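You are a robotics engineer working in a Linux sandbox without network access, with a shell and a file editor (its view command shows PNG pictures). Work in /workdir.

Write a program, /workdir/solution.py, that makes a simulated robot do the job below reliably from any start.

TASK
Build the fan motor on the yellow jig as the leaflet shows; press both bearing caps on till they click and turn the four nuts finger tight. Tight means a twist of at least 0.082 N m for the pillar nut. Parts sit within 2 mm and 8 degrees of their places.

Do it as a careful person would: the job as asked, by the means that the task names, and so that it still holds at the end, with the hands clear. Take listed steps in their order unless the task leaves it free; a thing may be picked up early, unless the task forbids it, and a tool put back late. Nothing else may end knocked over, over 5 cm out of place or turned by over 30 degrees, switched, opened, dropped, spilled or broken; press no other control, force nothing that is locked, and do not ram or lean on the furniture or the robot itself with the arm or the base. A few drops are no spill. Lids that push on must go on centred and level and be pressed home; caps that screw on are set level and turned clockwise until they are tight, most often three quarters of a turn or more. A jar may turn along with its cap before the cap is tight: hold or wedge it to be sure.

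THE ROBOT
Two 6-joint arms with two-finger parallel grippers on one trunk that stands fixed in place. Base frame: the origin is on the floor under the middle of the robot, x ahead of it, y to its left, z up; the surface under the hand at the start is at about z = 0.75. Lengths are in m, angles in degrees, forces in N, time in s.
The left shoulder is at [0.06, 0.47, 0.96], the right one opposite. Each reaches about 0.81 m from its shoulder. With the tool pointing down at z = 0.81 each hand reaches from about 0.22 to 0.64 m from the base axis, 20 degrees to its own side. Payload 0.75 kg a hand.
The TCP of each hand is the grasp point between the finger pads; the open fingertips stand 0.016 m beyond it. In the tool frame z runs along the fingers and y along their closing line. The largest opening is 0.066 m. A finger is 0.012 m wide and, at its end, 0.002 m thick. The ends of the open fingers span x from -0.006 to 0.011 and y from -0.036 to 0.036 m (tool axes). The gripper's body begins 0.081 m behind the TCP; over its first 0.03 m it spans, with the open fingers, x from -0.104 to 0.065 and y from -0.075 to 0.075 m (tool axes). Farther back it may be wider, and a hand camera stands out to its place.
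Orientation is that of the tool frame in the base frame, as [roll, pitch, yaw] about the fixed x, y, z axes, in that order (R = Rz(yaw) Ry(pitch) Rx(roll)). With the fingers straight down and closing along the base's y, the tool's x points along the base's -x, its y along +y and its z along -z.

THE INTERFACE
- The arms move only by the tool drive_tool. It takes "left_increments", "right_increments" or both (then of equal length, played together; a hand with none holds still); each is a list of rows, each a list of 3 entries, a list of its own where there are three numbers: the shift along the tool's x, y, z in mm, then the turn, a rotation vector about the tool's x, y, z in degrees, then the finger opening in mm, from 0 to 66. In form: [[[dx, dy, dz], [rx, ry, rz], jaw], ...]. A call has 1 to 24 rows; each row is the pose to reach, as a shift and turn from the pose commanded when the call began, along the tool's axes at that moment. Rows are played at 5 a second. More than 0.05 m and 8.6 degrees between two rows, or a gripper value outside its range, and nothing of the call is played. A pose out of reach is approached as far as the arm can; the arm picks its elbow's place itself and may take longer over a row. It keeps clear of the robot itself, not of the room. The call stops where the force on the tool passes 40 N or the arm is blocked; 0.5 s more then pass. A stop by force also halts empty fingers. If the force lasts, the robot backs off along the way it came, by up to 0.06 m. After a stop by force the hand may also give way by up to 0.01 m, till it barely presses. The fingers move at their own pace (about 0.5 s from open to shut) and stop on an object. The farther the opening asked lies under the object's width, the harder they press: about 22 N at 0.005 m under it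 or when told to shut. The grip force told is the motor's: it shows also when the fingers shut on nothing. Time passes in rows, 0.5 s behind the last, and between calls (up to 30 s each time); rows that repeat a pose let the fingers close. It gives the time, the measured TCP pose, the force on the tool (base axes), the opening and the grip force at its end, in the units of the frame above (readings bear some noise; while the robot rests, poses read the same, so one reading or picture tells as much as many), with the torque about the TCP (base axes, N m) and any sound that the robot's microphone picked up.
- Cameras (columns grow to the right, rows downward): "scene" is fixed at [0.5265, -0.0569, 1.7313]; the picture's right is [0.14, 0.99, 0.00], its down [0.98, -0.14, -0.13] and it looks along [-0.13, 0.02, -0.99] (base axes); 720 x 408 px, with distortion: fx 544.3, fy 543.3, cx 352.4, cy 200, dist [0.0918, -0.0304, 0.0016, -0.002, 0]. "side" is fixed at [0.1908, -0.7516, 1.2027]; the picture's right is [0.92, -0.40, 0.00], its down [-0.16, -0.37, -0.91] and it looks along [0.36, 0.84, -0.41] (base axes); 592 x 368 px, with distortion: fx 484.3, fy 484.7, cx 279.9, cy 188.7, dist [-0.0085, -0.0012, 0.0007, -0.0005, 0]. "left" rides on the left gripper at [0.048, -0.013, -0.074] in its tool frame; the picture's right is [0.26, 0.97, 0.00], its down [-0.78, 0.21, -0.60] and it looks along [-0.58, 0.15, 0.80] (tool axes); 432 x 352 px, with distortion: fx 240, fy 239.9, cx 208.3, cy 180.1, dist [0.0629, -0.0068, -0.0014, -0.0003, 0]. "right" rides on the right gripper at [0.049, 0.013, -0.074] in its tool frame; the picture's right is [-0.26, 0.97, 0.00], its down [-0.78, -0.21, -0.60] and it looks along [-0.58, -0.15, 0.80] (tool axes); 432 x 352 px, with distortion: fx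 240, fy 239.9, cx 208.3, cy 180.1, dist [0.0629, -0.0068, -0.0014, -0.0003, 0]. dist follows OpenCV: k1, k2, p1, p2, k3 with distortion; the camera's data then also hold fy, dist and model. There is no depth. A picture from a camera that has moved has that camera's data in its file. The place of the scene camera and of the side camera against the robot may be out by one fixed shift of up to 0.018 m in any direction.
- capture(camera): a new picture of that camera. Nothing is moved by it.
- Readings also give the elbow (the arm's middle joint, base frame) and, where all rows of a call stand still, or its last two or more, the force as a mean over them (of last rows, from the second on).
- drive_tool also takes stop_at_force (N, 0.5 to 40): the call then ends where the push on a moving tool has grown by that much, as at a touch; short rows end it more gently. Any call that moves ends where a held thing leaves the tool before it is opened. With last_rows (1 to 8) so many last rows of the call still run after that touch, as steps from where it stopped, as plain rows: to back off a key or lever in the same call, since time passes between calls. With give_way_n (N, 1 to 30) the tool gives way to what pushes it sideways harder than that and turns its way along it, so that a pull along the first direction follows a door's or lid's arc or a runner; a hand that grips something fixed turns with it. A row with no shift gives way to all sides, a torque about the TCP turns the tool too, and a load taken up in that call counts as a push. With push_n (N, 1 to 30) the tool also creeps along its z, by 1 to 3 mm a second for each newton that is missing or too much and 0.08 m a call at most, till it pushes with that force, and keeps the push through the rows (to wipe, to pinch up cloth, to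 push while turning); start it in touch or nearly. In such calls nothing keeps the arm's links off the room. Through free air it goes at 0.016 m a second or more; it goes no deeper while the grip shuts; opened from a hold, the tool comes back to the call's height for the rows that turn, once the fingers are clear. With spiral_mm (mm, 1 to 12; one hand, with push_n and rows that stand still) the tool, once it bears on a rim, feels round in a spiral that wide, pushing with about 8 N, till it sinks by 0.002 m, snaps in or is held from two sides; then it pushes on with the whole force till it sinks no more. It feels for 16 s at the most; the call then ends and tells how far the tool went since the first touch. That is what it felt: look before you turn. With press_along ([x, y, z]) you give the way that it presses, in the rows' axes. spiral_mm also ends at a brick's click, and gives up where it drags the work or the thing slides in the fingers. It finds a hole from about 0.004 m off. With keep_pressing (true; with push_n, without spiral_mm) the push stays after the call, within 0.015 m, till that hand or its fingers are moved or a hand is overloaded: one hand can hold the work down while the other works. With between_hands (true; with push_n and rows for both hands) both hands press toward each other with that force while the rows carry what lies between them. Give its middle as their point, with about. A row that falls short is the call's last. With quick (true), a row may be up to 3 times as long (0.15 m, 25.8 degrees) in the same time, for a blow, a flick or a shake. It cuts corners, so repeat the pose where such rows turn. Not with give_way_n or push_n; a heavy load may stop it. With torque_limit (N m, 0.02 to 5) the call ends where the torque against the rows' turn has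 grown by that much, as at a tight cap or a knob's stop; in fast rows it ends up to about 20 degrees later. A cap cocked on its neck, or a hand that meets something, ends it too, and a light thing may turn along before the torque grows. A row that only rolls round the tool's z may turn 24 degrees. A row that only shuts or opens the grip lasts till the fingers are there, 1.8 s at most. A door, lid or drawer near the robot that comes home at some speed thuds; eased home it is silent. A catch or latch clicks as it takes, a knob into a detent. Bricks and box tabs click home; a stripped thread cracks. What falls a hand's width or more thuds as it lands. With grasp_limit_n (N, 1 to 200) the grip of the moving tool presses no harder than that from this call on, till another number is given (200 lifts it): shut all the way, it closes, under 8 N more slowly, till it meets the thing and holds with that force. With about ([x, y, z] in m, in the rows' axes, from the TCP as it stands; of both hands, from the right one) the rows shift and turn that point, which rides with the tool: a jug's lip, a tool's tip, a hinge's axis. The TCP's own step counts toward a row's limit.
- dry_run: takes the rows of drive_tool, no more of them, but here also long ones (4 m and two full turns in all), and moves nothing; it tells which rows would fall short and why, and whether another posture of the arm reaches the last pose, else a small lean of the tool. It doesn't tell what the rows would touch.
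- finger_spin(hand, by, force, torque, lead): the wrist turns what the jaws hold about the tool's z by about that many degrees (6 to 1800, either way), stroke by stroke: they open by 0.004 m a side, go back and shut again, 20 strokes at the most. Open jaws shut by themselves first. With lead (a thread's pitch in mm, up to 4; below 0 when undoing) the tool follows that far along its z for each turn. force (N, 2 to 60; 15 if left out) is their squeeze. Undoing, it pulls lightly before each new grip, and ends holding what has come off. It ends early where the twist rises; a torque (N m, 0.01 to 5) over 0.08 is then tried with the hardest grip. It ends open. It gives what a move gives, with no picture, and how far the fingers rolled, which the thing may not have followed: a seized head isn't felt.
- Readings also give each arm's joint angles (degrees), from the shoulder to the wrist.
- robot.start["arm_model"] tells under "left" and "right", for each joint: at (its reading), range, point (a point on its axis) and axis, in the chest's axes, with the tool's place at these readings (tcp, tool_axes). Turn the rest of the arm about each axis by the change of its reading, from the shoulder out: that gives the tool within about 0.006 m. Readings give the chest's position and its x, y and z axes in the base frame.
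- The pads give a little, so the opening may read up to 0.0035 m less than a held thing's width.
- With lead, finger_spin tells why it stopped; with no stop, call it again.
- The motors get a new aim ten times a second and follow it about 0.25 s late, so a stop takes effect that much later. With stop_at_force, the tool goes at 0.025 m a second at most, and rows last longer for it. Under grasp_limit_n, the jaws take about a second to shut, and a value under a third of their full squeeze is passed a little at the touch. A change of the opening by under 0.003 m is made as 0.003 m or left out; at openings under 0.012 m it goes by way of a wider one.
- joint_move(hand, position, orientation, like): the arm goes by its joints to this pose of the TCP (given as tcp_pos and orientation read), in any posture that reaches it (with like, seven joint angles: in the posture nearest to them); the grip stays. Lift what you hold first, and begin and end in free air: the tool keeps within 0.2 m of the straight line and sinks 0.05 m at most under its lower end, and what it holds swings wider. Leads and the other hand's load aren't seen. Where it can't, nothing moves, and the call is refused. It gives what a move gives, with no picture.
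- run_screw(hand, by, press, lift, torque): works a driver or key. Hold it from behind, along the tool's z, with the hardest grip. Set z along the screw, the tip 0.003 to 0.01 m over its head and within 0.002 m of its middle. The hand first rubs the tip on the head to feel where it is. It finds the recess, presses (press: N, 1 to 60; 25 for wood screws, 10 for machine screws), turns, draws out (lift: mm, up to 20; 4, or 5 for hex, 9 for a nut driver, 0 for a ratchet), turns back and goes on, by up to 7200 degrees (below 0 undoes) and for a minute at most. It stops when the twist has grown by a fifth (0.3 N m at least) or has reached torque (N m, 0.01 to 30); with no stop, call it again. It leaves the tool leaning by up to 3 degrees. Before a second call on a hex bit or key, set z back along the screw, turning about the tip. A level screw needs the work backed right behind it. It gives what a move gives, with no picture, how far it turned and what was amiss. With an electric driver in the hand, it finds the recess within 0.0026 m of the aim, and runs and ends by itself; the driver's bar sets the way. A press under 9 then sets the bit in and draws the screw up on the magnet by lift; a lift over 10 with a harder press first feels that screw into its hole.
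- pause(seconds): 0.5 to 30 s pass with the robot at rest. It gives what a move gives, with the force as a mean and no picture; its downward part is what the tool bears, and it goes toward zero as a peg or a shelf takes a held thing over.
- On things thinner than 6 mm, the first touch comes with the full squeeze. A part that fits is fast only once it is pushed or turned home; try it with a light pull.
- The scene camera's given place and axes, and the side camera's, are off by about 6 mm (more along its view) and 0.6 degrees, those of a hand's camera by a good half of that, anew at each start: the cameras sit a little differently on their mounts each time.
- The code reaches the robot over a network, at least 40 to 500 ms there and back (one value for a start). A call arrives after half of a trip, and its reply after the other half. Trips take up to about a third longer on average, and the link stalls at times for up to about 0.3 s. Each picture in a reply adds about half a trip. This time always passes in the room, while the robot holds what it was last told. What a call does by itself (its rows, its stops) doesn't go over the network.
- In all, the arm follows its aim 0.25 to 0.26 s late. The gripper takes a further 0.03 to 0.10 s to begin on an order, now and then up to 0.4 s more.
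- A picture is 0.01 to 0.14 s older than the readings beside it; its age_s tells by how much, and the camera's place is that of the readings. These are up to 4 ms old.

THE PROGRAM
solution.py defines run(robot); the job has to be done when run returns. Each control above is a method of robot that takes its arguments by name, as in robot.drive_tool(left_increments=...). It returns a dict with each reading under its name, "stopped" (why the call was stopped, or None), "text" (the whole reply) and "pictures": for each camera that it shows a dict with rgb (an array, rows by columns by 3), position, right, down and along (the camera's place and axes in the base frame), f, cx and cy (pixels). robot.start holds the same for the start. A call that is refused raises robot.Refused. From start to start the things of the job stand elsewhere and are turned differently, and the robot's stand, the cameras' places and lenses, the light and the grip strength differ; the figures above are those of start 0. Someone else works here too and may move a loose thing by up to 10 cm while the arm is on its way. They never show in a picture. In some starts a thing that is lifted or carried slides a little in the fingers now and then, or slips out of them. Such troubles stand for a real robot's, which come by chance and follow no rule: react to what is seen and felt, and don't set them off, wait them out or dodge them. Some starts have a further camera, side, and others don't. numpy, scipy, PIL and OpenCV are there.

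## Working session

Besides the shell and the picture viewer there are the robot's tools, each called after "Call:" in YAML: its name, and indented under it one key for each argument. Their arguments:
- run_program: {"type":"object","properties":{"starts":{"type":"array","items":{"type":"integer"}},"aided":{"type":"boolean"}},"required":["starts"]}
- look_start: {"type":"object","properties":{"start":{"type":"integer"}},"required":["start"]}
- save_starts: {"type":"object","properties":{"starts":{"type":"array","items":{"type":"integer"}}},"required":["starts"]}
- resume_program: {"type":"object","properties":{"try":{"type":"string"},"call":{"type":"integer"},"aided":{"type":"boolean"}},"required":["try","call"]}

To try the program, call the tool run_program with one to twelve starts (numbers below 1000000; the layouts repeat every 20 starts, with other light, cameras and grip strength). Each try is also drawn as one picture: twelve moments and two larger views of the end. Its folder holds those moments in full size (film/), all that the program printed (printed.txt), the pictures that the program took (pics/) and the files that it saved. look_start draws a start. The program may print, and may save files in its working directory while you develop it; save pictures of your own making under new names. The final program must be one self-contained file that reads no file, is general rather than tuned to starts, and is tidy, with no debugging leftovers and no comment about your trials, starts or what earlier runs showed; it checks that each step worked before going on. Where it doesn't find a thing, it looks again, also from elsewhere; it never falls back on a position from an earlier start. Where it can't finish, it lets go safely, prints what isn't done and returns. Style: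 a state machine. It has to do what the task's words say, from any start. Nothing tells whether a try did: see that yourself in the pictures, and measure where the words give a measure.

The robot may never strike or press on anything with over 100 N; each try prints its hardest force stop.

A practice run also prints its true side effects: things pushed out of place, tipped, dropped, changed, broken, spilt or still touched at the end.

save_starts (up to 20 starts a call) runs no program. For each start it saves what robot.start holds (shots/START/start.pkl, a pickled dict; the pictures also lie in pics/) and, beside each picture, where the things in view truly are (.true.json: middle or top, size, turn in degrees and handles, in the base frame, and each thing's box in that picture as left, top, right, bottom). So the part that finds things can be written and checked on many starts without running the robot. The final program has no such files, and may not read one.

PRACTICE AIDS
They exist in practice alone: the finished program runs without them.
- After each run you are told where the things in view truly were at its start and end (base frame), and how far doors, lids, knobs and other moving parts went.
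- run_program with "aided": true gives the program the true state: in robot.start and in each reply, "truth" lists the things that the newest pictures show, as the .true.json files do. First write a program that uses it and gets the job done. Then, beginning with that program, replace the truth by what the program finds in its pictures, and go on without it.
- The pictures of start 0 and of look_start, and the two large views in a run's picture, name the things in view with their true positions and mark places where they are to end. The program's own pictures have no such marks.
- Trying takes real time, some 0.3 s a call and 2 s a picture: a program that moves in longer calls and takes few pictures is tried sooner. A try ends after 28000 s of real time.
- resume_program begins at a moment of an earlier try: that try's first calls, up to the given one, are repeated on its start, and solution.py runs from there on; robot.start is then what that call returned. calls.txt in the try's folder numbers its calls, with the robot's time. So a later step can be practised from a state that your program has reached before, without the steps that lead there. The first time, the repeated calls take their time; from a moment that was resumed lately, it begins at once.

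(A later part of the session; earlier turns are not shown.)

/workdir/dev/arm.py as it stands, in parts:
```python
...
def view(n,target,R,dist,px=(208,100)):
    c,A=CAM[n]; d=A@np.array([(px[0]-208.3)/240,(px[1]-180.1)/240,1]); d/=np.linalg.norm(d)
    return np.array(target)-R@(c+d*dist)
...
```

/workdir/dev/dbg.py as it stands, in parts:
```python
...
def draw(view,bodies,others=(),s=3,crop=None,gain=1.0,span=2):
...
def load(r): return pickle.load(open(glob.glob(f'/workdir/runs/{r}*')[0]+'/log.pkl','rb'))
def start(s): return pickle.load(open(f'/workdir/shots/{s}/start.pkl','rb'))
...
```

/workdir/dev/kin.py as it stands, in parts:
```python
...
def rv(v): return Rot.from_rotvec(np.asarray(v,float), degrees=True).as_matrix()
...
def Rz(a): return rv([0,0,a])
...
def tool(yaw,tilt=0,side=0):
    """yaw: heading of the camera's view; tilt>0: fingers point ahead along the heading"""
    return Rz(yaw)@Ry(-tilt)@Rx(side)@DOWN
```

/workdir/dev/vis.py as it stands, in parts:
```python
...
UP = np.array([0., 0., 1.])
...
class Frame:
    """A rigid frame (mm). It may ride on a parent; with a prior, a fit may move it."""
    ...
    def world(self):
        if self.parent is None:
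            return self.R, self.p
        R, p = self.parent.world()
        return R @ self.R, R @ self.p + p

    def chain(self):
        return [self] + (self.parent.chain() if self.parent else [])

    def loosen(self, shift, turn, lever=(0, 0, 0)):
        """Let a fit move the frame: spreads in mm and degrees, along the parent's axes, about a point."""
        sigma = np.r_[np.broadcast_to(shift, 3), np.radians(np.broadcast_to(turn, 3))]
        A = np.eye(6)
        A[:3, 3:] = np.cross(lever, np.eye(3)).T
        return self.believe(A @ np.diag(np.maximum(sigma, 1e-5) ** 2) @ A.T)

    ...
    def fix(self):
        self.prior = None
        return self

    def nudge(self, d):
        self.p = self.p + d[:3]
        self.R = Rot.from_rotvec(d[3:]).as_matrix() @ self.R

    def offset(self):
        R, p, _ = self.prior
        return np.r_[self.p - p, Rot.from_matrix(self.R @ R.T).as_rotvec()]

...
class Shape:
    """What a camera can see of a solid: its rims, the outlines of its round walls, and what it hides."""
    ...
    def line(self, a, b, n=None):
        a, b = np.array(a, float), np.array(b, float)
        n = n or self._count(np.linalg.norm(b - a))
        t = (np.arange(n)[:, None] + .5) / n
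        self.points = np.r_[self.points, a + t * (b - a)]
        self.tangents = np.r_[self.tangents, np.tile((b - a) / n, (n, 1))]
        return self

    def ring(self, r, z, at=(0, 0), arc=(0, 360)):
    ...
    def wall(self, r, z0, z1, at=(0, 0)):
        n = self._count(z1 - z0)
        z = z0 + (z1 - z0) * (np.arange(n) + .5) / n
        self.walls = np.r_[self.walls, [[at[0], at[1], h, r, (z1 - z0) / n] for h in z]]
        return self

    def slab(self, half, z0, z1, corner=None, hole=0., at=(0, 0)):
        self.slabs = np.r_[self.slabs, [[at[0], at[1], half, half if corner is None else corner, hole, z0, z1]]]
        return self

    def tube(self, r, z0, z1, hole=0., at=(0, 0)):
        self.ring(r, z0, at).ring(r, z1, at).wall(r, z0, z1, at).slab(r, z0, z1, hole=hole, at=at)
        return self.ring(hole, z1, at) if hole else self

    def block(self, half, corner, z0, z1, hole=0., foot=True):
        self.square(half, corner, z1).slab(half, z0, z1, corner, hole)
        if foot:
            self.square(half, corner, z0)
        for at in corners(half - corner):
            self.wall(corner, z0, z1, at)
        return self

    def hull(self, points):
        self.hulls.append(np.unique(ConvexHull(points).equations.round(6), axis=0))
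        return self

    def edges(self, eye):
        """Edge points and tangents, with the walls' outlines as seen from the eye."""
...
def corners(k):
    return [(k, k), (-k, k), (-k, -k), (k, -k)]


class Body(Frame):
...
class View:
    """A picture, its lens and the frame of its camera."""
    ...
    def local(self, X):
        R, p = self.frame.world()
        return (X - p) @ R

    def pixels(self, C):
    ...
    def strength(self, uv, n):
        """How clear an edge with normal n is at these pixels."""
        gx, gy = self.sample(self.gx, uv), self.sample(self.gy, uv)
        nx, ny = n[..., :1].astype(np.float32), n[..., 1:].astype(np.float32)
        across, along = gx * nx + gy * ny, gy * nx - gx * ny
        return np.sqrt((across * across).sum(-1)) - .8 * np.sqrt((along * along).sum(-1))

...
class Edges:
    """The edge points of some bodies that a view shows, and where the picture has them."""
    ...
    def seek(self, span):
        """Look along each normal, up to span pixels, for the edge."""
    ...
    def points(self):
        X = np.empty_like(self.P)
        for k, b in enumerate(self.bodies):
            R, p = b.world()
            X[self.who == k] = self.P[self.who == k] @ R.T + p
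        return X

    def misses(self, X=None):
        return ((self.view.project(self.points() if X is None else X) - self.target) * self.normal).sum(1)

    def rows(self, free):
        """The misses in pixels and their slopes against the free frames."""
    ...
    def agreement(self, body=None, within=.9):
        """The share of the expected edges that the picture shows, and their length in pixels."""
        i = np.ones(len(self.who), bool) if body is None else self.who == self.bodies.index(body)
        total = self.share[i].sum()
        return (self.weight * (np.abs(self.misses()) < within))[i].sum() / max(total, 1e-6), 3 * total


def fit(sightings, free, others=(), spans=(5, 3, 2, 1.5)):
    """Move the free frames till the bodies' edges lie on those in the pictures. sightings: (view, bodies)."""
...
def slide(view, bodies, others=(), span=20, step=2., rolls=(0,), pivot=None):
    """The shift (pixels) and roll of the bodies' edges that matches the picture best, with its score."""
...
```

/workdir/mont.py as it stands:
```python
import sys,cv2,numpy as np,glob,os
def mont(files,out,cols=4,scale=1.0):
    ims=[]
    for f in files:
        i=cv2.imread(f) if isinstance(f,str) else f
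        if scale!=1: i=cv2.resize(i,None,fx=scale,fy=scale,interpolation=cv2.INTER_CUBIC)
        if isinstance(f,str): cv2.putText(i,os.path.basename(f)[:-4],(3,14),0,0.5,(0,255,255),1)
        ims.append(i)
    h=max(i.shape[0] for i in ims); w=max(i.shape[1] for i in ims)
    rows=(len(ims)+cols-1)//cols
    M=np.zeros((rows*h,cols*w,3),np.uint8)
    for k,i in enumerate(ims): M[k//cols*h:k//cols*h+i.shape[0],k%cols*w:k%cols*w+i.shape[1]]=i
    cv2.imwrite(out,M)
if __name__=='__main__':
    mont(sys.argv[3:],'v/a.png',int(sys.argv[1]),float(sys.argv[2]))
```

View /workdir/v/a.png

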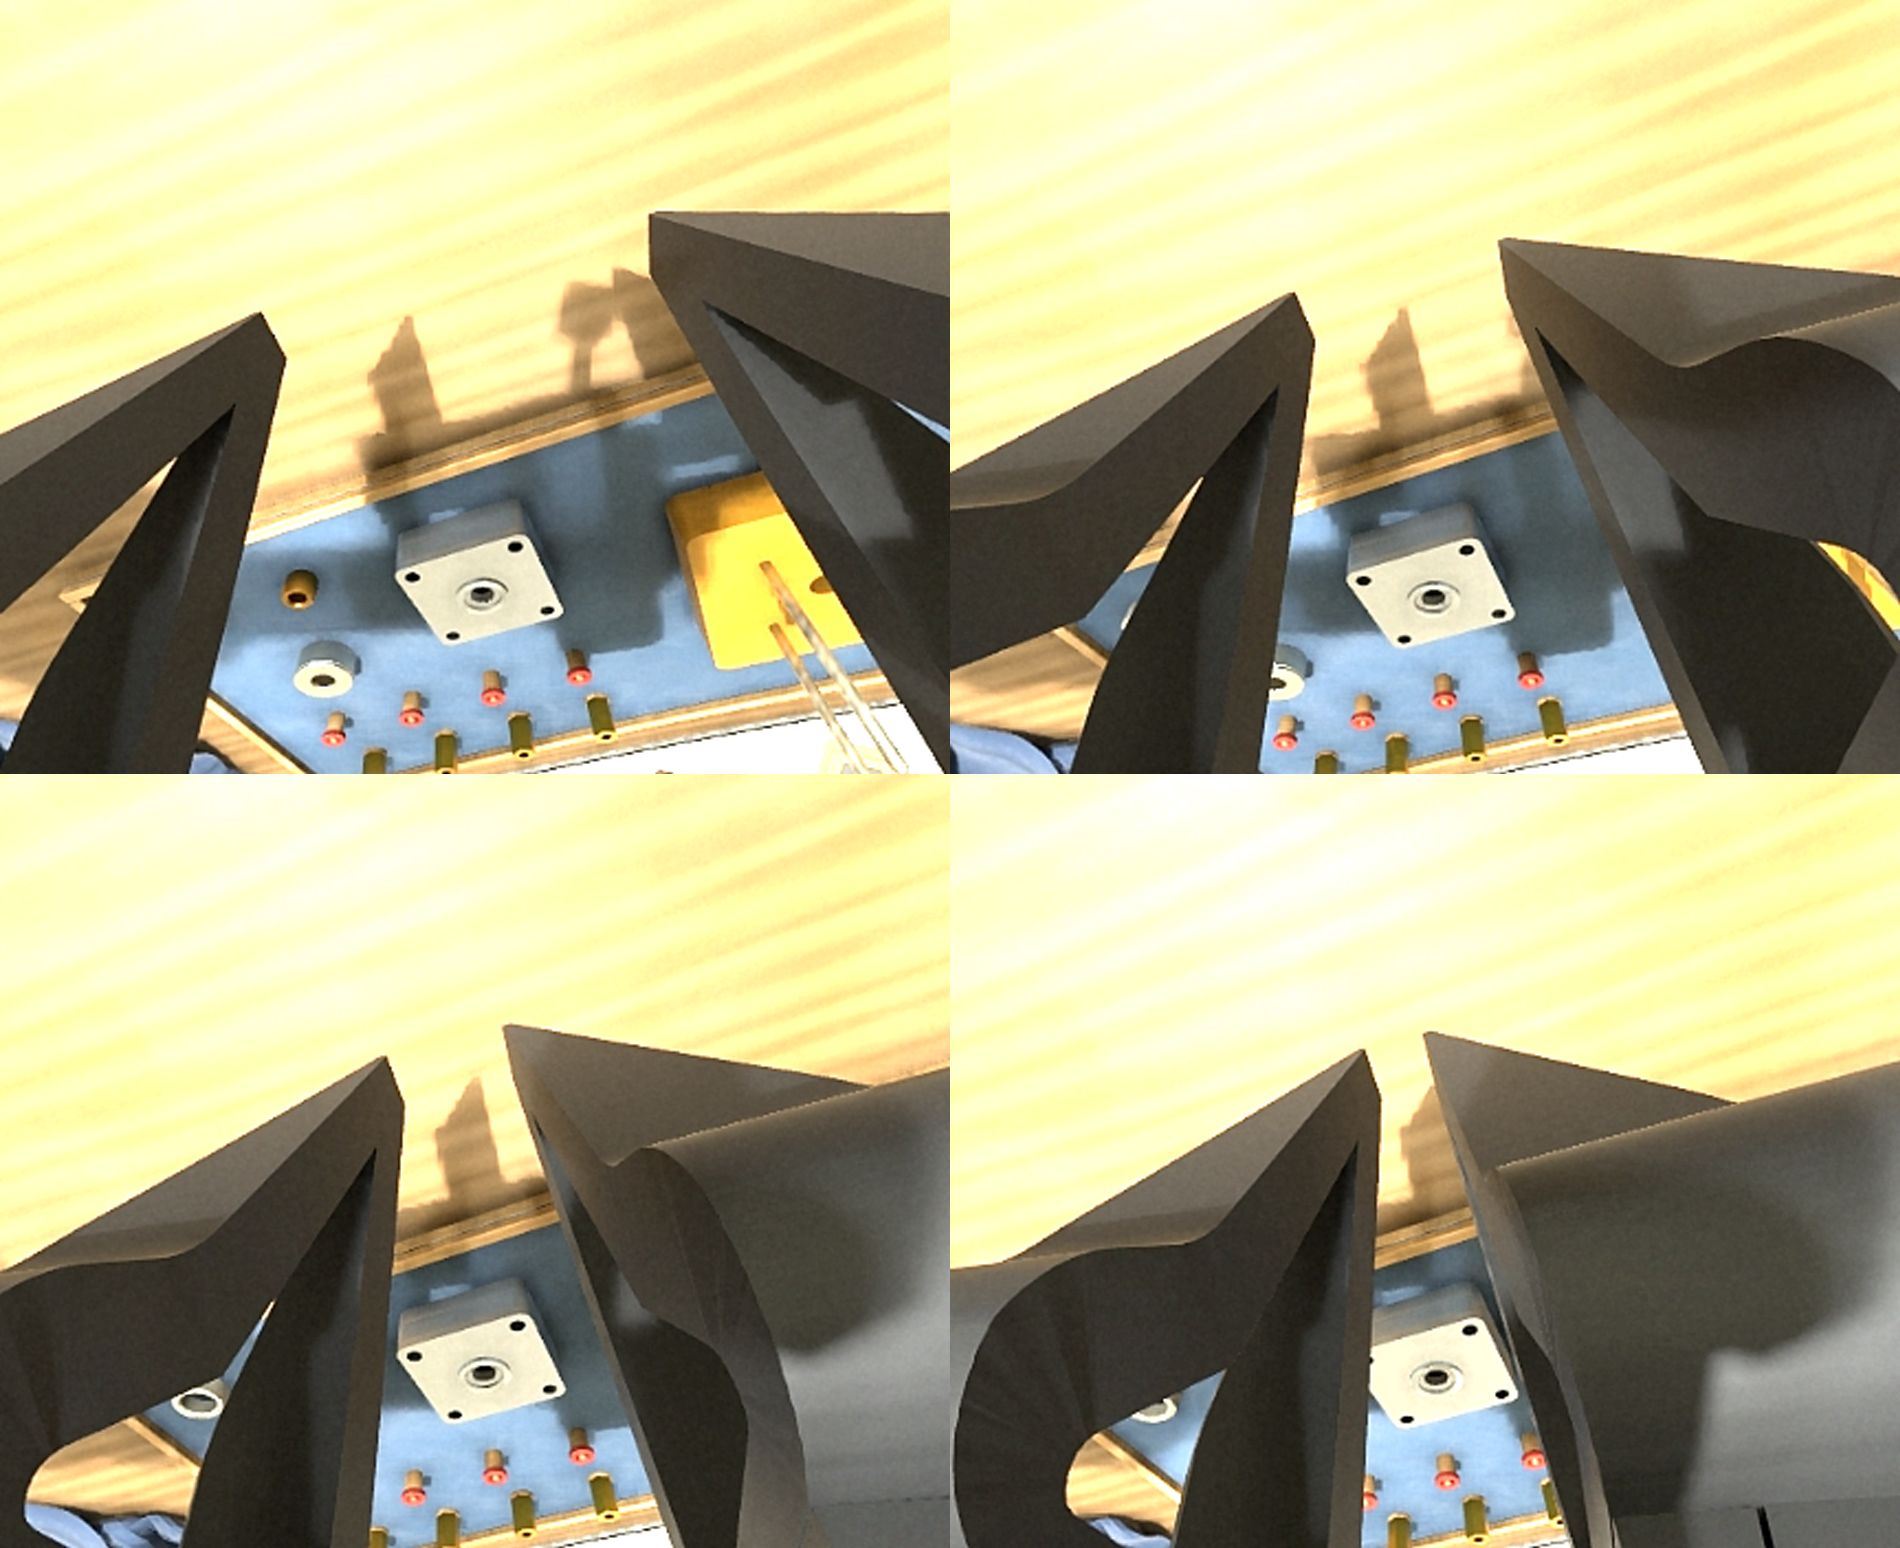

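```bash
cd /workdir/dev; cat > cal.py <<'EOF'
from dbg import *
def calibrate(build,par,sig,sightings,free,spans=(5,3,2,1.5),others=(),verbose=True):
    """build(par) must reassign body.shape for all bodies with a fixed sample layout"""
    keys=list(sig); p0={k:par[k] for k in keys}; nf=6*len(free); n=nf+len(keys)
    for span in spans:
        build(par)
        found=[Edges(v,b,others).seek(span) for v,b in sightings]
        def refresh():
            for e in found:
                eye=e.view.frame.world()[1]; P=[]
                for b in e.bodies:
                    R,p=b.world(); P.append(b.shape.edges((eye-p)@R)[0])
                e.P=np.concatenate(P)[e.index]
        base=[e.misses() for e in found]; D=[np.zeros((len(b),len(keys))) for b in base]
        for j,k in enumerate(keys):
            build({**par,k:par[k]+.02}); refresh()
            for e,b,d in zip(found,base,D): d[:,j]=(e.misses()-b)/.02
        build(par); refresh()
        for scale in (span*.6,span*.4,span*.3):
            H=np.zeros((n,n)); g=np.zeros(n)
            for e,d in zip(found,D):
                ch=set(map(id,e.view.frame.chain()))|{id(f) for b in e.bodies for f in b.chain()}
                js=[j for j,f in enumerate(free) if id(f) in ch]
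                r,J=e.rows([free[j] for j in js]); J=np.c_[J,d]
                ix=np.r_[np.array([6*j+a for j in js for a in range(6)],int),np.arange(nf,n)]
                w=e.weight/(1+(r/scale)**2)**2/max(scale,.8)**2
                H[np.ix_(ix,ix)]+=J.T@(J*w[:,None]); g[ix]+=J.T@(w*r)
            for j,f in enumerate(free):
                k=slice(6*j,6*j+6); H[k,k]+=f.prior[2]; g[k]+=f.prior[2]@f.offset()
            for j,k in enumerate(keys):
                H[nf+j,nf+j]+=1/sig[k]**2; g[nf+j]+=(par[k]-p0[k])/sig[k]**2
            C=np.linalg.inv(H); st=-C@g
            for j,f in enumerate(free): f.nudge(st[6*j:6*j+6])
            for j,k in enumerate(keys): par[k]+=st[nf+j]
            build(par); refresh()
    if verbose:
        print(', '.join('%s=%.2f(%.2f)'%(k,par[k],np.sqrt(C[nf+j,nf+j])) for j,k in enumerate(keys)))
        print('agree',np.array([e.agreement()[0] for e in found]))
    return found
EOF
cat > f2.py <<'EOF'
from cal import *
from scipy.optimize import least_squares
MOUNT={'left':([48.5,-12.9,-72.9],[-31.15,-24.0,72.46]),'right':([48.5,12.9,-73.6],[-25.68,-33.4,100.8])}
def tips(rgb):
    g=cv2.GaussianBlur(rgb.astype(np.float32).max(2),(0,0),1)
    return g
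par=dict(xA=12.,xB=1.5,zT=16.,t=1.5,yA=0.,xK=26.,tK=10.,yK=0.,xC=-10.,yC=0.)
def finger(P,s):
    m=np.array([1,s,1]); S=Shape()
    A=np.array([P['xA'],P['yA'],P['zT']]);B=np.array([P['xB'],P['yA'],P['zT']]);A2=A+[0,P['t'],0]
    K=np.array([P['xK'],P['yK'],-30]);K2=np.array([P['xK'],P['tK'],-30]);C=np.array([P['xC'],P['yC'],-40])
    S.line(A*m,B*m,14).line(A2*m,K2*m,40).line(B*m,C*m,40).line(A*m,K*m,20)
    return S
items=[]
for s in range(20):
    d=start(s)
    for n in ('left','right'): items.append(((s,n),d['pictures'][n],66))
for s in (2,3,8):
    for e in load(f'004_start{s}'):
        if e['kind']=='pic' and e['tag']=='finger' and e['o']['right_finger_gap']>0.015: items.append(((s,'right'),e['pic'],e['o']['right_finger_gap']*1000))
cams={}; sight=[]
for key,pic,gap in items:
    if key not in cams: cams[key]=Frame(rv(MOUNT[key[1]][1]),MOUNT[key[1]][0]).loosen(3,.35)
    sight.append((View(pic,cams[key]),[Body(None,p=(0,s*gap/2,0)) for s in (1,-1)]))
def build(P):
    a,b=finger(P,1),finger(P,-1)
    for v,bs in sight: bs[0].shape,bs[1].shape=a,b
build(par)
for v,bs in sight[:40]:
    # brute force over the camera's place
    best=(-1,None); p0=v.frame.p.copy(); e=Edges(v,bs); X=e.points()
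    G=np.stack(np.meshgrid(*[np.arange(-10,10.1,.8)]*2,np.arange(-12,12.1,2.)),-1).reshape(-1,3)
    C=v.local(X[::3])[:,None]-G[None]
    m=np.maximum(v.strength(v.pixels(C),e.normal[::3,None]),0); sc=(m/(m+.1)).mean(0)
    v.frame.p=p0+v.frame.R@G[sc.argmax()]
for it in range(2):
  calibrate(build,par,dict(xA=5,xB=5,zT=5,t=1,yA=1,xK=5,tK=5,yK=2,xC=5,yC=2),sight,list(cams.values()),spans=(12,8,5,3,2,1.5))
for n in ('left','right'):
  O=np.array([np.r_[c.R.T@c.offset()[:3],np.degrees(c.offset()[3:])] for k,c in cams.items() if k[1]==n]); print(O.mean(0),O.std(0),np.abs(O).max(0))
print([cams[s,'right'].offset()[:3] for s in (2,3,8)])
mont([draw(*sight[k],s=2,gain=2) for k in (0,1,6,7,42,43)],'/workdir/v/a.png',2)
EOF
python3 f2.py
```

```text
xA=10.43(0.39), xB=0.53(0.40), zT=16.16(0.46), t=1.64(0.07), yA=-0.02(0.04), xK=19.06(0.38), tK=23.67(0.23), yK=5.20(0.08), xC=-19.46(0.40), yC=5.44(0.07)
agree [0.95 0.91 0.94 0.95 0.94 0.95 0.91 0.93 0.95 0.94 0.92 0.94 0.93 0.96 0.91 0.94 0.95 0.96 0.93 0.69 0.94 0.91 0.96 0.92 0.94 0.94 0.95 0.94 0.93 0.95 0.92 0.93 0.92 0.92 0.93 0.95 0.95 0.95 0.95
 0.93 0.94 0.93 0.86 0.81 0.94 0.94 0.91 0.8  0.95 0.96 0.95 0.84]
xA=10.34(0.39), xB=0.44(0.40), zT=16.13(0.46), t=1.63(0.07), yA=-0.02(0.04), xK=18.93(0.38), tK=23.74(0.23), yK=5.24(0.08), xC=-19.61(0.40), yC=5.47(0.07)
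agree [0.95 0.91 0.94 0.96 0.94 0.95 0.91 0.92 0.95 0.94 0.92 0.94 0.93 0.96 0.91 0.95 0.95 0.96 0.93 0.95 0.94 0.91 0.96 0.91 0.94 0.94 0.95 0.94 0.93 0.95 0.92 0.93 0.92 0.92 0.93 0.95 0.95 0.95 0.95
 0.93 0.94 0.93 0.85 0.82 0.93 0.94 0.91 0.79 0.95 0.96 0.94 0.83]
[ 0.84 -1.69 -1.67 -0.04  0.03 -0.09] [1.77 2.35 4.2  0.14 0.12 0.19] [3.86 6.44 9.78 0.37 0.41 0.43]
[-0.48 -1.07  0.17 -0.05  0.03 -0.03] [2.11 2.58 3.4  0.18 0.22 0.21] [4.68 8.08 7.68 0.45 0.56 0.43]
[array([2.79, 0.29, 1.3 ]), array([-0.7 , -1.89, -2.1 ]), array([-4.3 , -1.34,  6.23])]
```

View /workdir/v/a.png

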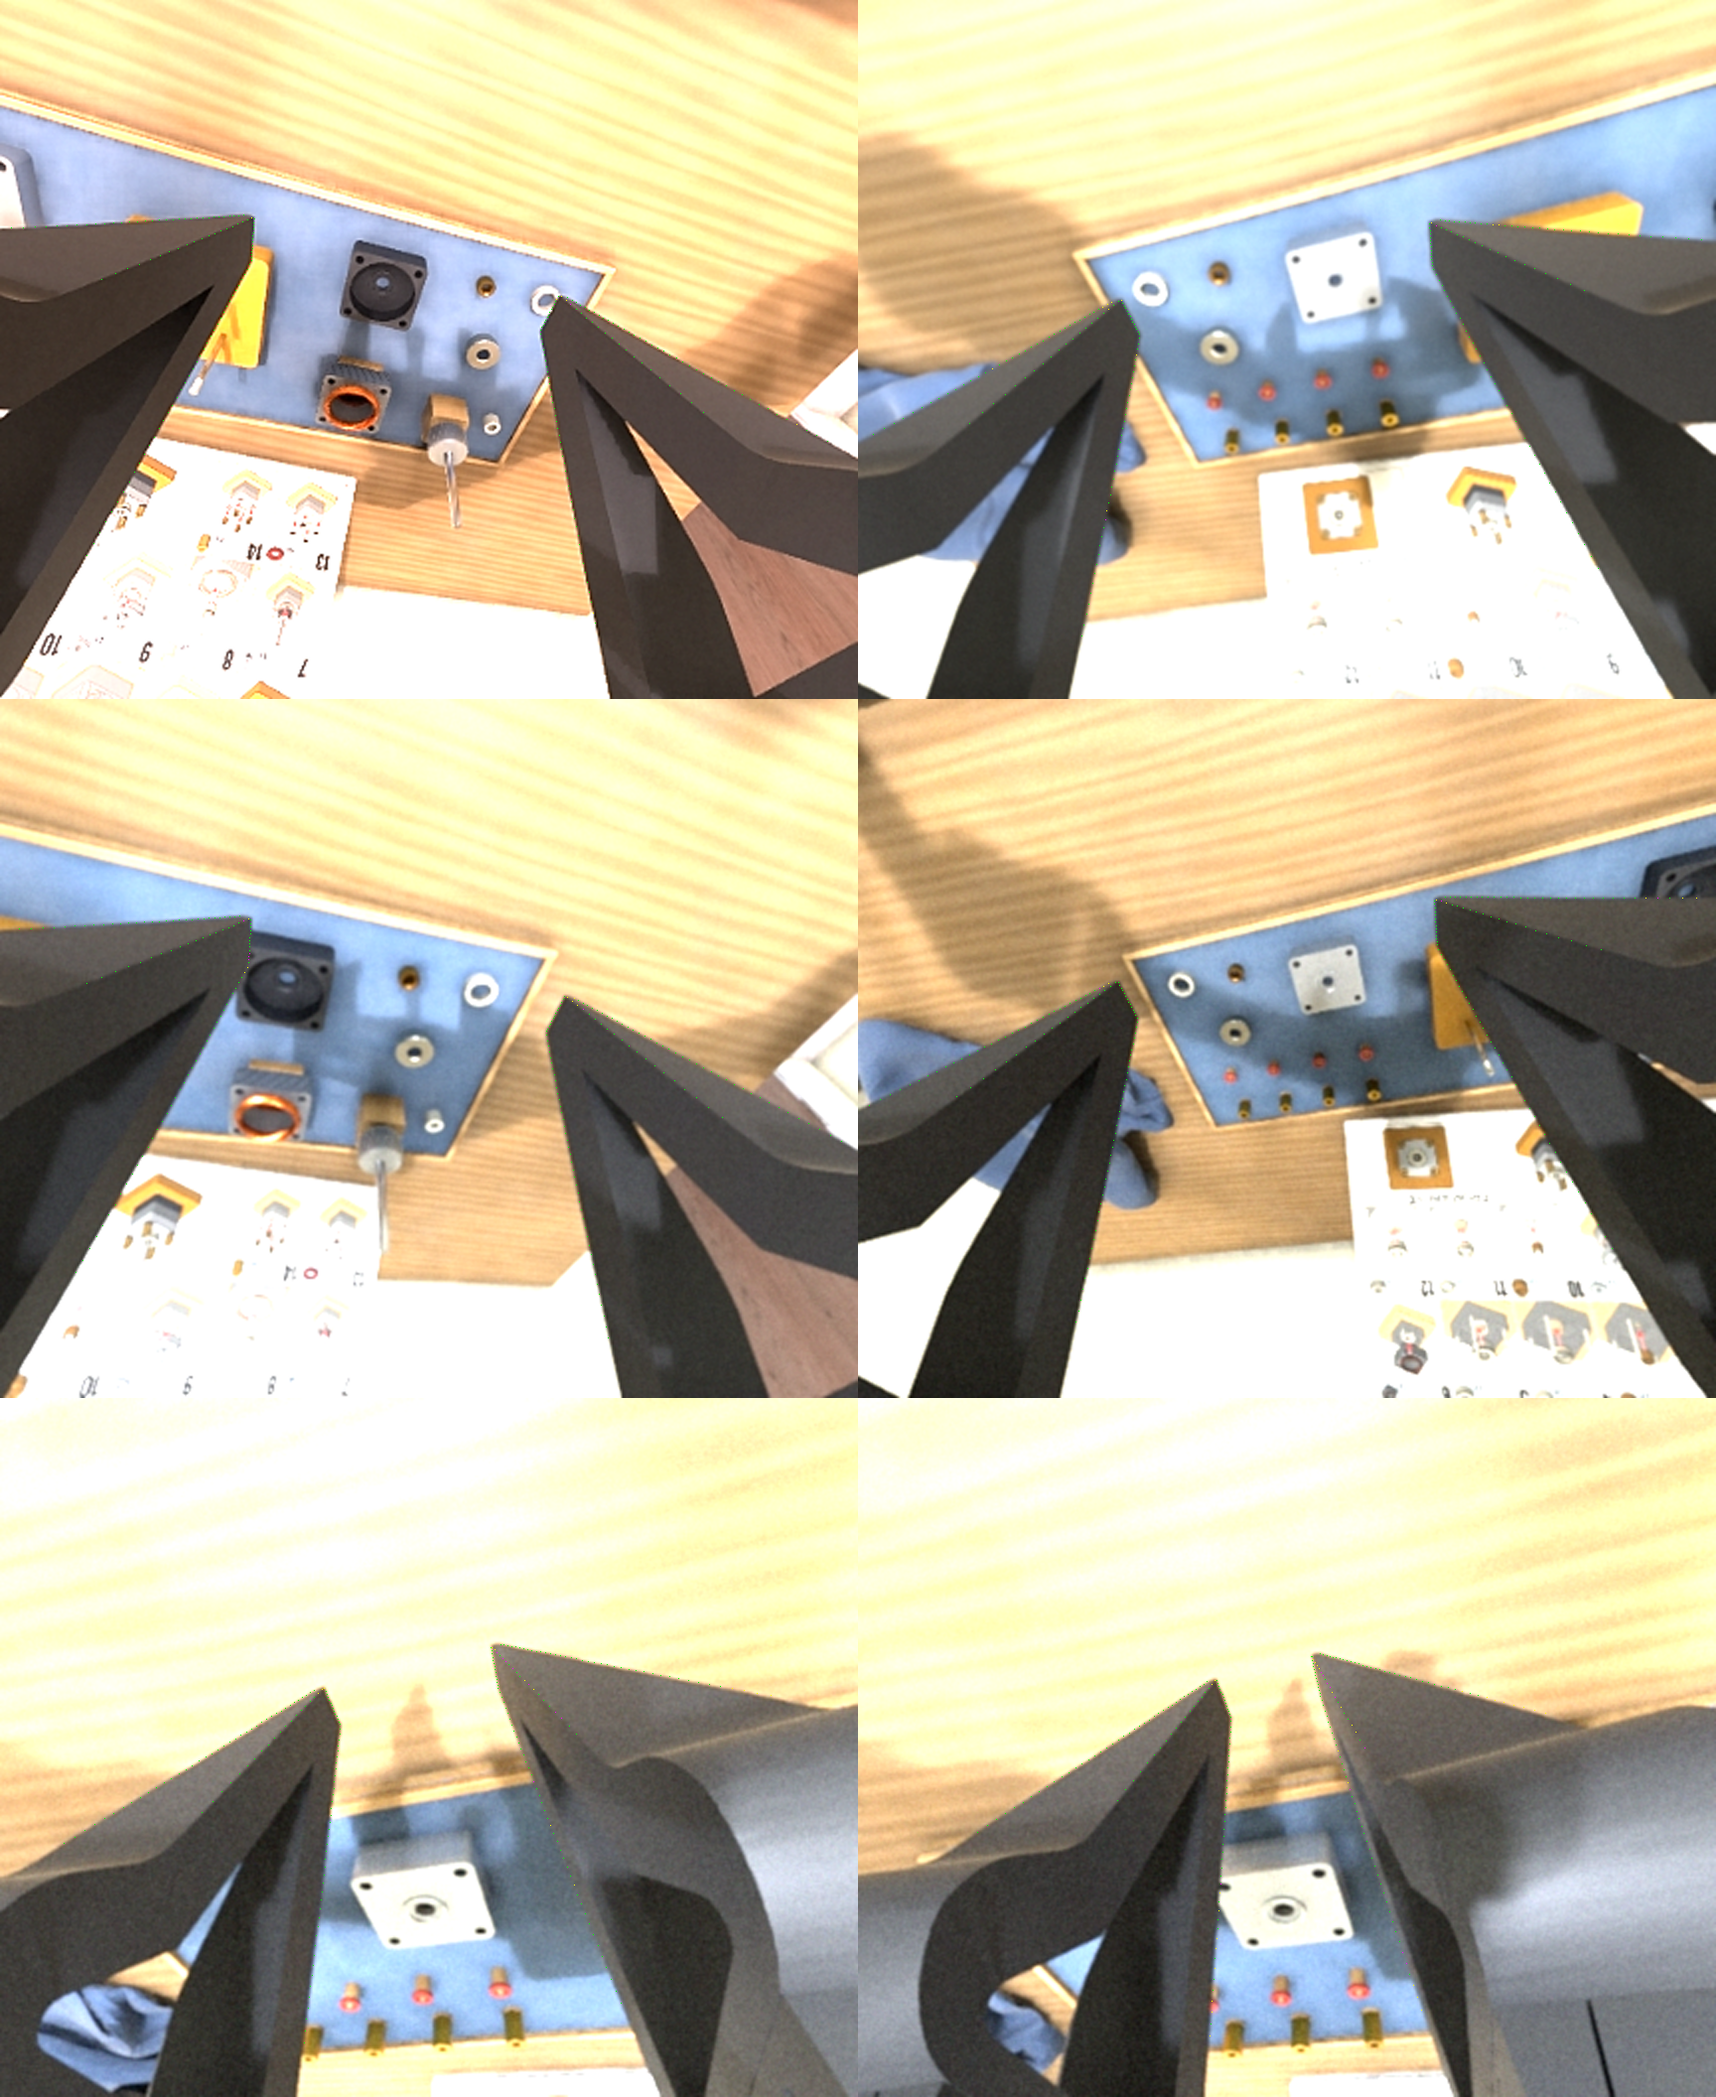

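```bash
cd /workdir/dev; cat > hand.py <<'EOF'
from vis import *
MOUNT={'left':([48.5,-12.9,-72.9],[-31.15,-24.0,72.46]),'right':([48.5,12.9,-73.6],[-25.68,-33.4,100.8])}
def finger_shape(side):
    m=np.array([1,side,1]); S=Shape()
    S.line([10.9,0,16.1]*m,[1,0,16.1]*m,14).line([10.9,1.63,16.1]*m,[19.5,23.74,-30]*m,40).line([1,0,16.1]*m,[-19.05,5.47,-40]*m,40)
    return S
def finger_screen(side,g=0.6):
    m=np.array([1,side,1]); S=Shape()
    S.hull(np.array([[10.9+g,-g,16.1+g],[1-g,-g,16.1+g],[10.9+g,1.6+g,16.1+g],[1-g,1.6+g,16.1+g],[21.5+g,6.3-g,-40],[21.5+g,28.5+g,-40],[-19-g,5.5-g,-40],[-19-g,26,-40],[-27,7.5,-66],[-27,28,-66],[21,8.5,-66],[21,30,-66]])*m)
    S.hull(np.array([[x,y,z] for x,z in ((21,-38),(31,-50),(33,-58),(29,-68),(15,-68),(15,-40)) for y in (7,31)])*m)
    return S
FS={s:finger_shape(s) for s in (1,-1)}; FH={s:finger_screen(s) for s in (1,-1)}
def mount_fit(n,pic,gap=66):
    c=Frame(rv(MOUNT[n][1]),MOUNT[n][0]).loosen(4,.35); v=View(pic,c); bs=[Body(FS[s],p=(0,s*gap/2,0)) for s in (1,-1)]
    e=Edges(v,bs); X=e.points()
    G=np.stack(np.meshgrid(*[np.arange(-11,11.1,.8)]*2,np.arange(-14,14.1,2.)),-1).reshape(-1,3)
    m=np.maximum(v.strength(v.pixels(v.local(X[::3])[:,None]-G[None]),e.normal[::3,None]),0)
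    c.p=c.p+c.R@G[(m/(m+.1)).mean(0).argmax()]
    f=fit([(v,bs)],[c],spans=(8,5,3,2,1.5))
    return c.fix(),f[0].agreement()[0]
def hand_view(n,pic,o,mount):
    nominal=Frame(rv(MOUNT[n][1]),MOUNT[n][0])
    R=np.c_[pic['right'],pic['down'],pic['along']]; u,_,v=np.linalg.svd(R); R=u@v@nominal.R.T
    T=Frame(R,np.array(pic['position'])*1000-R@nominal.p)
    gap=o[n+'_finger_gap']*1000
    v=View(pic,Frame(mount.R,mount.p,T),[Body(FH[s],p=(0,s*gap/2,0),parent=T) for s in (1,-1)])
    v.tool=T; v.read=(T.R.copy(),T.p.copy()); v.o=o; v.n=n
    return v
EOF
cat > g1.py <<'EOF'
from cal import *
from hand import *
import vis
CNT={}
def _count(self,length):
    self.k=getattr(self,'k',0)+1
    return CNT.setdefault((self.tag,self.k),max(2,int(round(length/self.step))))
def S(tag,step):
    s=Shape(step); s.tag=tag; s._count=lambda l:_count(s,l); return s
par=dict(tx=115.,ty=303.,tw=6.,th=4.,jh=50.,jc=5.,jz=20.,jhole=6.,rk=22.,rr=2.,rz=95.,
  bh=29.,bc=4.,fz=20.,fboss=9.5,fbz=22.,fhole=5.,bk=22.,bhole=3.,rbz=20.,rec=24.,floor=4.,rboss=9.5,rbossz=6.,rhole=5.,
  bushr=7.5,bushtop=6.5,bushhole=4.3,bushz=11.,feltr=11.5,felthole=8.,feltz=8.,capr=14.5,caphole=6.,capz=13.,
  washr=6.5,washhole=3.2,washz0=10.,washz1=12.5,pegr=4.5,nutaf=6.,nuthole=2.6,nutz0=2.,nutz1=20.,spr=7.5,sphole=4.4,spz=13.,
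  stz0=9.,stz1=31.,sthole=18.,wr=22.,wz=35.,sh=29.,sc=4.,shole=3.,ar=17.5,az0=35.,az1=57.,shr=4.,shz=131.,blk=18.,blkz=33.)
def shapes(P):
    D={}
    s=D['tray']=S('tray',8)
    for hx,hy,z in ((P['tx'],P['ty'],P['th']),(P['tx'],P['ty'],0),(P['tx']+P['tw'],P['ty']+P['tw'],P['th'])):
        c=[(hx,hy,z),(-hx,hy,z),(-hx,-hy,z),(hx,-hy,z)]
        for k in range(4): s.line(c[k],c[k-1])
    hx,hy=P['tx']+.2,P['ty']+.2
    for a in (1,-1):
        s.hull([(x*a,y,z) for x in (hx,hx+P['tw']-.4) for y in (-hy,hy) for z in (-8,P['th']-.2)])
        s.hull([(x,y*a,z) for y in (hy,hy+P['tw']-.4) for x in (-hx,hx) for z in (-8,P['th']-.2)])
    s=D['jig']=S('jig',3).block(P['jh'],P['jc'],0,P['jz']).ring(P['jhole'],P['jz'])
    for at in corners(P['rk']): s.wall(P['rr'],P['jz'],P['rz'],at).slab(P['rr'],P['jz'],P['rz'],at=at); s.step=1.5; s.ring(P['rr'],P['rz'],at); s.step=3
    s=D['front']=S('front',2).block(P['bh'],P['bc'],0,P['fz']).ring(P['fboss'],P['fbz']).ring(P['fhole'],P['fz'])
    for at in corners(P['bk']): s.ring(P['bhole'],P['fz'],at)
    s=D['rear']=S('rear',2).block(P['bh'],P['bc'],0,P['rbz'],hole=P['rec']).ring(P['rec'],P['rbz']).ring(P['rhole'],P['floor']).ring(P['rec'],P['floor']).ring(P['rboss'],P['rbossz'])
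    for at in corners(P['bk']): s.ring(P['bhole'],P['rbz'],at)
    D['bush']=S('bush',1.5).ring(P['bushtop'],P['bushz']).ring(P['bushhole'],P['bushz']).wall(P['bushr'],3,8).ring(P['bushtop'],0).slab(P['bushtop'],0,P['bushz']).slab(P['bushr'],2.5,8.5)
    D['felt']=S('felt',1.5).tube(P['feltr'],0,P['feltz'],P['felthole']).ring(P['felthole'],0)
    D['cap']=S('cap',1.5).tube(P['capr'],0,P['capz'],P['caphole'])
    D['spacer']=S('spacer',1.5).tube(P['spr'],0,P['spz'],P['sphole'])
    D['washer']=S('washer',1.5).tube(P['washr'],P['washz0'],P['washz1'],P['washhole']).wall(P['pegr'],0,P['washz0']).ring(P['pegr'],0).slab(P['pegr'],0,P['washz0'])
    s=D['nut']=S('nut',1.5).ring(P['nuthole'],P['nutz1']); c=[Rz(60*k)@[P['nutaf']/np.cos(np.pi/6),0,0] for k in range(6)]
    for k in range(6):
        s.line(c[k]+P['nutz1']*UP,c[k-1]+P['nutz1']*UP).line(c[k]+P['nutz0']*UP,c[k-1]+P['nutz0']*UP).line(c[k]+P['nutz0']*UP,c[k]+P['nutz1']*UP)
    s.hull([a*.98+z*UP for a in c for z in (P['nutz0']+.1,P['nutz1']-.1)])
    s=D['stator']=S('stator',2).block(P['sh'],P['sc'],P['stz0'],P['stz1']).ring(P['wr'],P['wz']).slab(P['wr'],P['stz1'],P['wz']+1,hole=P['sthole'])
    for at in corners(P['bk']): s.ring(P['shole'],P['stz1'],at)
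    s=D['arm']=S('arm',2).tube(P['ar'],P['az0'],P['az1']).wall(P['shr'],P['az1'],P['shz']).ring(P['shr'],P['shz']).slab(P['shr'],P['az1'],P['shz']).block(P['blk'],1.01,0,P['blkz'])
    return D
B=[Body(None,p=(535,-55,758),name='tray').loosen((5,8,.01),.01),Body(None,p=(520,-60,758),name='jig').loosen((2,2,.01),(.01,.01,1))]
for n,x,y in [('front',475,-195),('rear',475,75),('stator',585,75),('arm',595,165),('spacer',595,215),('bush',455,155),('bush',455,-275),('felt',455,208),('felt',455,-328),('cap',515,175),('cap',515,-295)]+[(n,x,-175-48*k) for n,x in (('washer',570),('nut',620)) for k in range(4)]:
    B.append(Body(None,p=(x,y,758),name=n))
def build(P):
    D=shapes(P)
    for b in B: b.shape=D[b.name]
def locate(v,bodies=None):
    bodies=bodies or B
    T=v.tool; T.loosen(8,4,lever=T.R@[0,0,-150])
    for span,step,rolls in ((36,3,(-6,-3,0,3,6)),(6,1.5,(-1.5,0,1.5))):
        sh,roll,sc=slide(v,bodies,span=span,step=step,rolls=rolls)
        R,c=v.frame.world(); Q=R@rv([np.degrees(sh[1]/270),-np.degrees(sh[0]/270),-roll])@R.T
        T.R=Q@T.R; T.p=c+Q@(T.p-c)
    return fit([(v,bodies)],[T],spans=(12,8,6,4,3,2))[0].agreement()[0]
if __name__=='__main__':
    build(par)
    M={n:mount_fit(n,start(2)['pictures'][n])[0] for n in MOUNT}
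    V=[hand_view(e['arm'],e['pic'],e['o'],M[e['arm']]) for e in load('003')+load('002x' if 0 else '004_start2')[:0] if e['kind']=='pic' and e['tag']!='leaf']
    print([round(locate(v),2) for v in V])
    for v in V: print(v.n,v.tool.offset()[:3],np.degrees(v.tool.offset()[3:]))
    pickle.dump([(v.tool.R,v.tool.p) for v in V],open('poses.pkl','wb'))
    mont([draw(v,B,s=1) for v in V],'/workdir/v/a.png',5)
EOF
time python3 g1.py
```

```text
[np.float64(0.52), np.float64(0.52), np.float64(0.57), np.float64(0.53), np.float64(0.46), np.float64(0.45), np.float64(0.7), np.float64(0.41), np.float64(0.62), np.float64(0.3), np.float64(0.67), np.float64(0.31), np.float64(0.76), np.float64(0.26), np.float64(0.77), np.float64(0.49), np.float64(0.57), np.float64(0.49), np.float64(0.36), np.float64(0.53), np.float64(0.48)]
right [ 4.28 -4.33  0.32] [-1.94 -0.33 -2.13]
right [ 2.66 -1.72 -1.88] [-2.11  0.74 -1.66]
right [ 0.21 -1.57 -2.49] [-1.96  1.46 -1.02]
right [ 3.17  0.57 -3.65] [-1.29  1.13 -1.23]
right [7.7  1.08 1.72] [-0.21 -3.64 -2.12]
right [-4.95  6.25 -5.3 ] [0.88 2.45 1.16]
right [ 3.1  -2.86 -0.38] [-2.78  0.81 -1.53]
right [ 6.9  -0.37  4.05] [-1.63 -1.81 -1.64]
right [ 2.6  -1.99  0.03] [-2.11  1.33 -1.22]
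right [ 3.22 -1.95  2.19] [ 2.13 -3.99 -0.87]
right [ 2.48 -2.   -0.25] [-2.22  1.17 -1.36]
right [ 6.2  -1.85  0.64] [ 0.31 -3.82 -1.41]
right [ 2.6  -1.58 -0.39] [-1.67  0.96 -1.6 ]
right [1.28 1.98 7.34] [ 0.43 -3.36  0.38]
right [ 3.55 -1.22 -0.42] [-1.26  0.82 -1.7 ]
left [ 0.59 -6.14  0.24] [-0.95 -2.14 -4.58]
left [ -6.26 -10.81   2.24] [ 1.53 -0.38 -5.3 ]
left [-1.32 -8.9   4.97] [ 1.13 -1.35 -4.66]
left [ -3.66 -10.93  -0.53] [ 3.69  1.45 -4.27]
left [ -9.79 -11.92   3.02] [ 3.22  0.89 -4.72]
left [-10.33  -7.32  -4.63] [ 3.06  0.52 -3.99]
real	0m3.644s
user	0m3.782s
sys	0m0.160s
```

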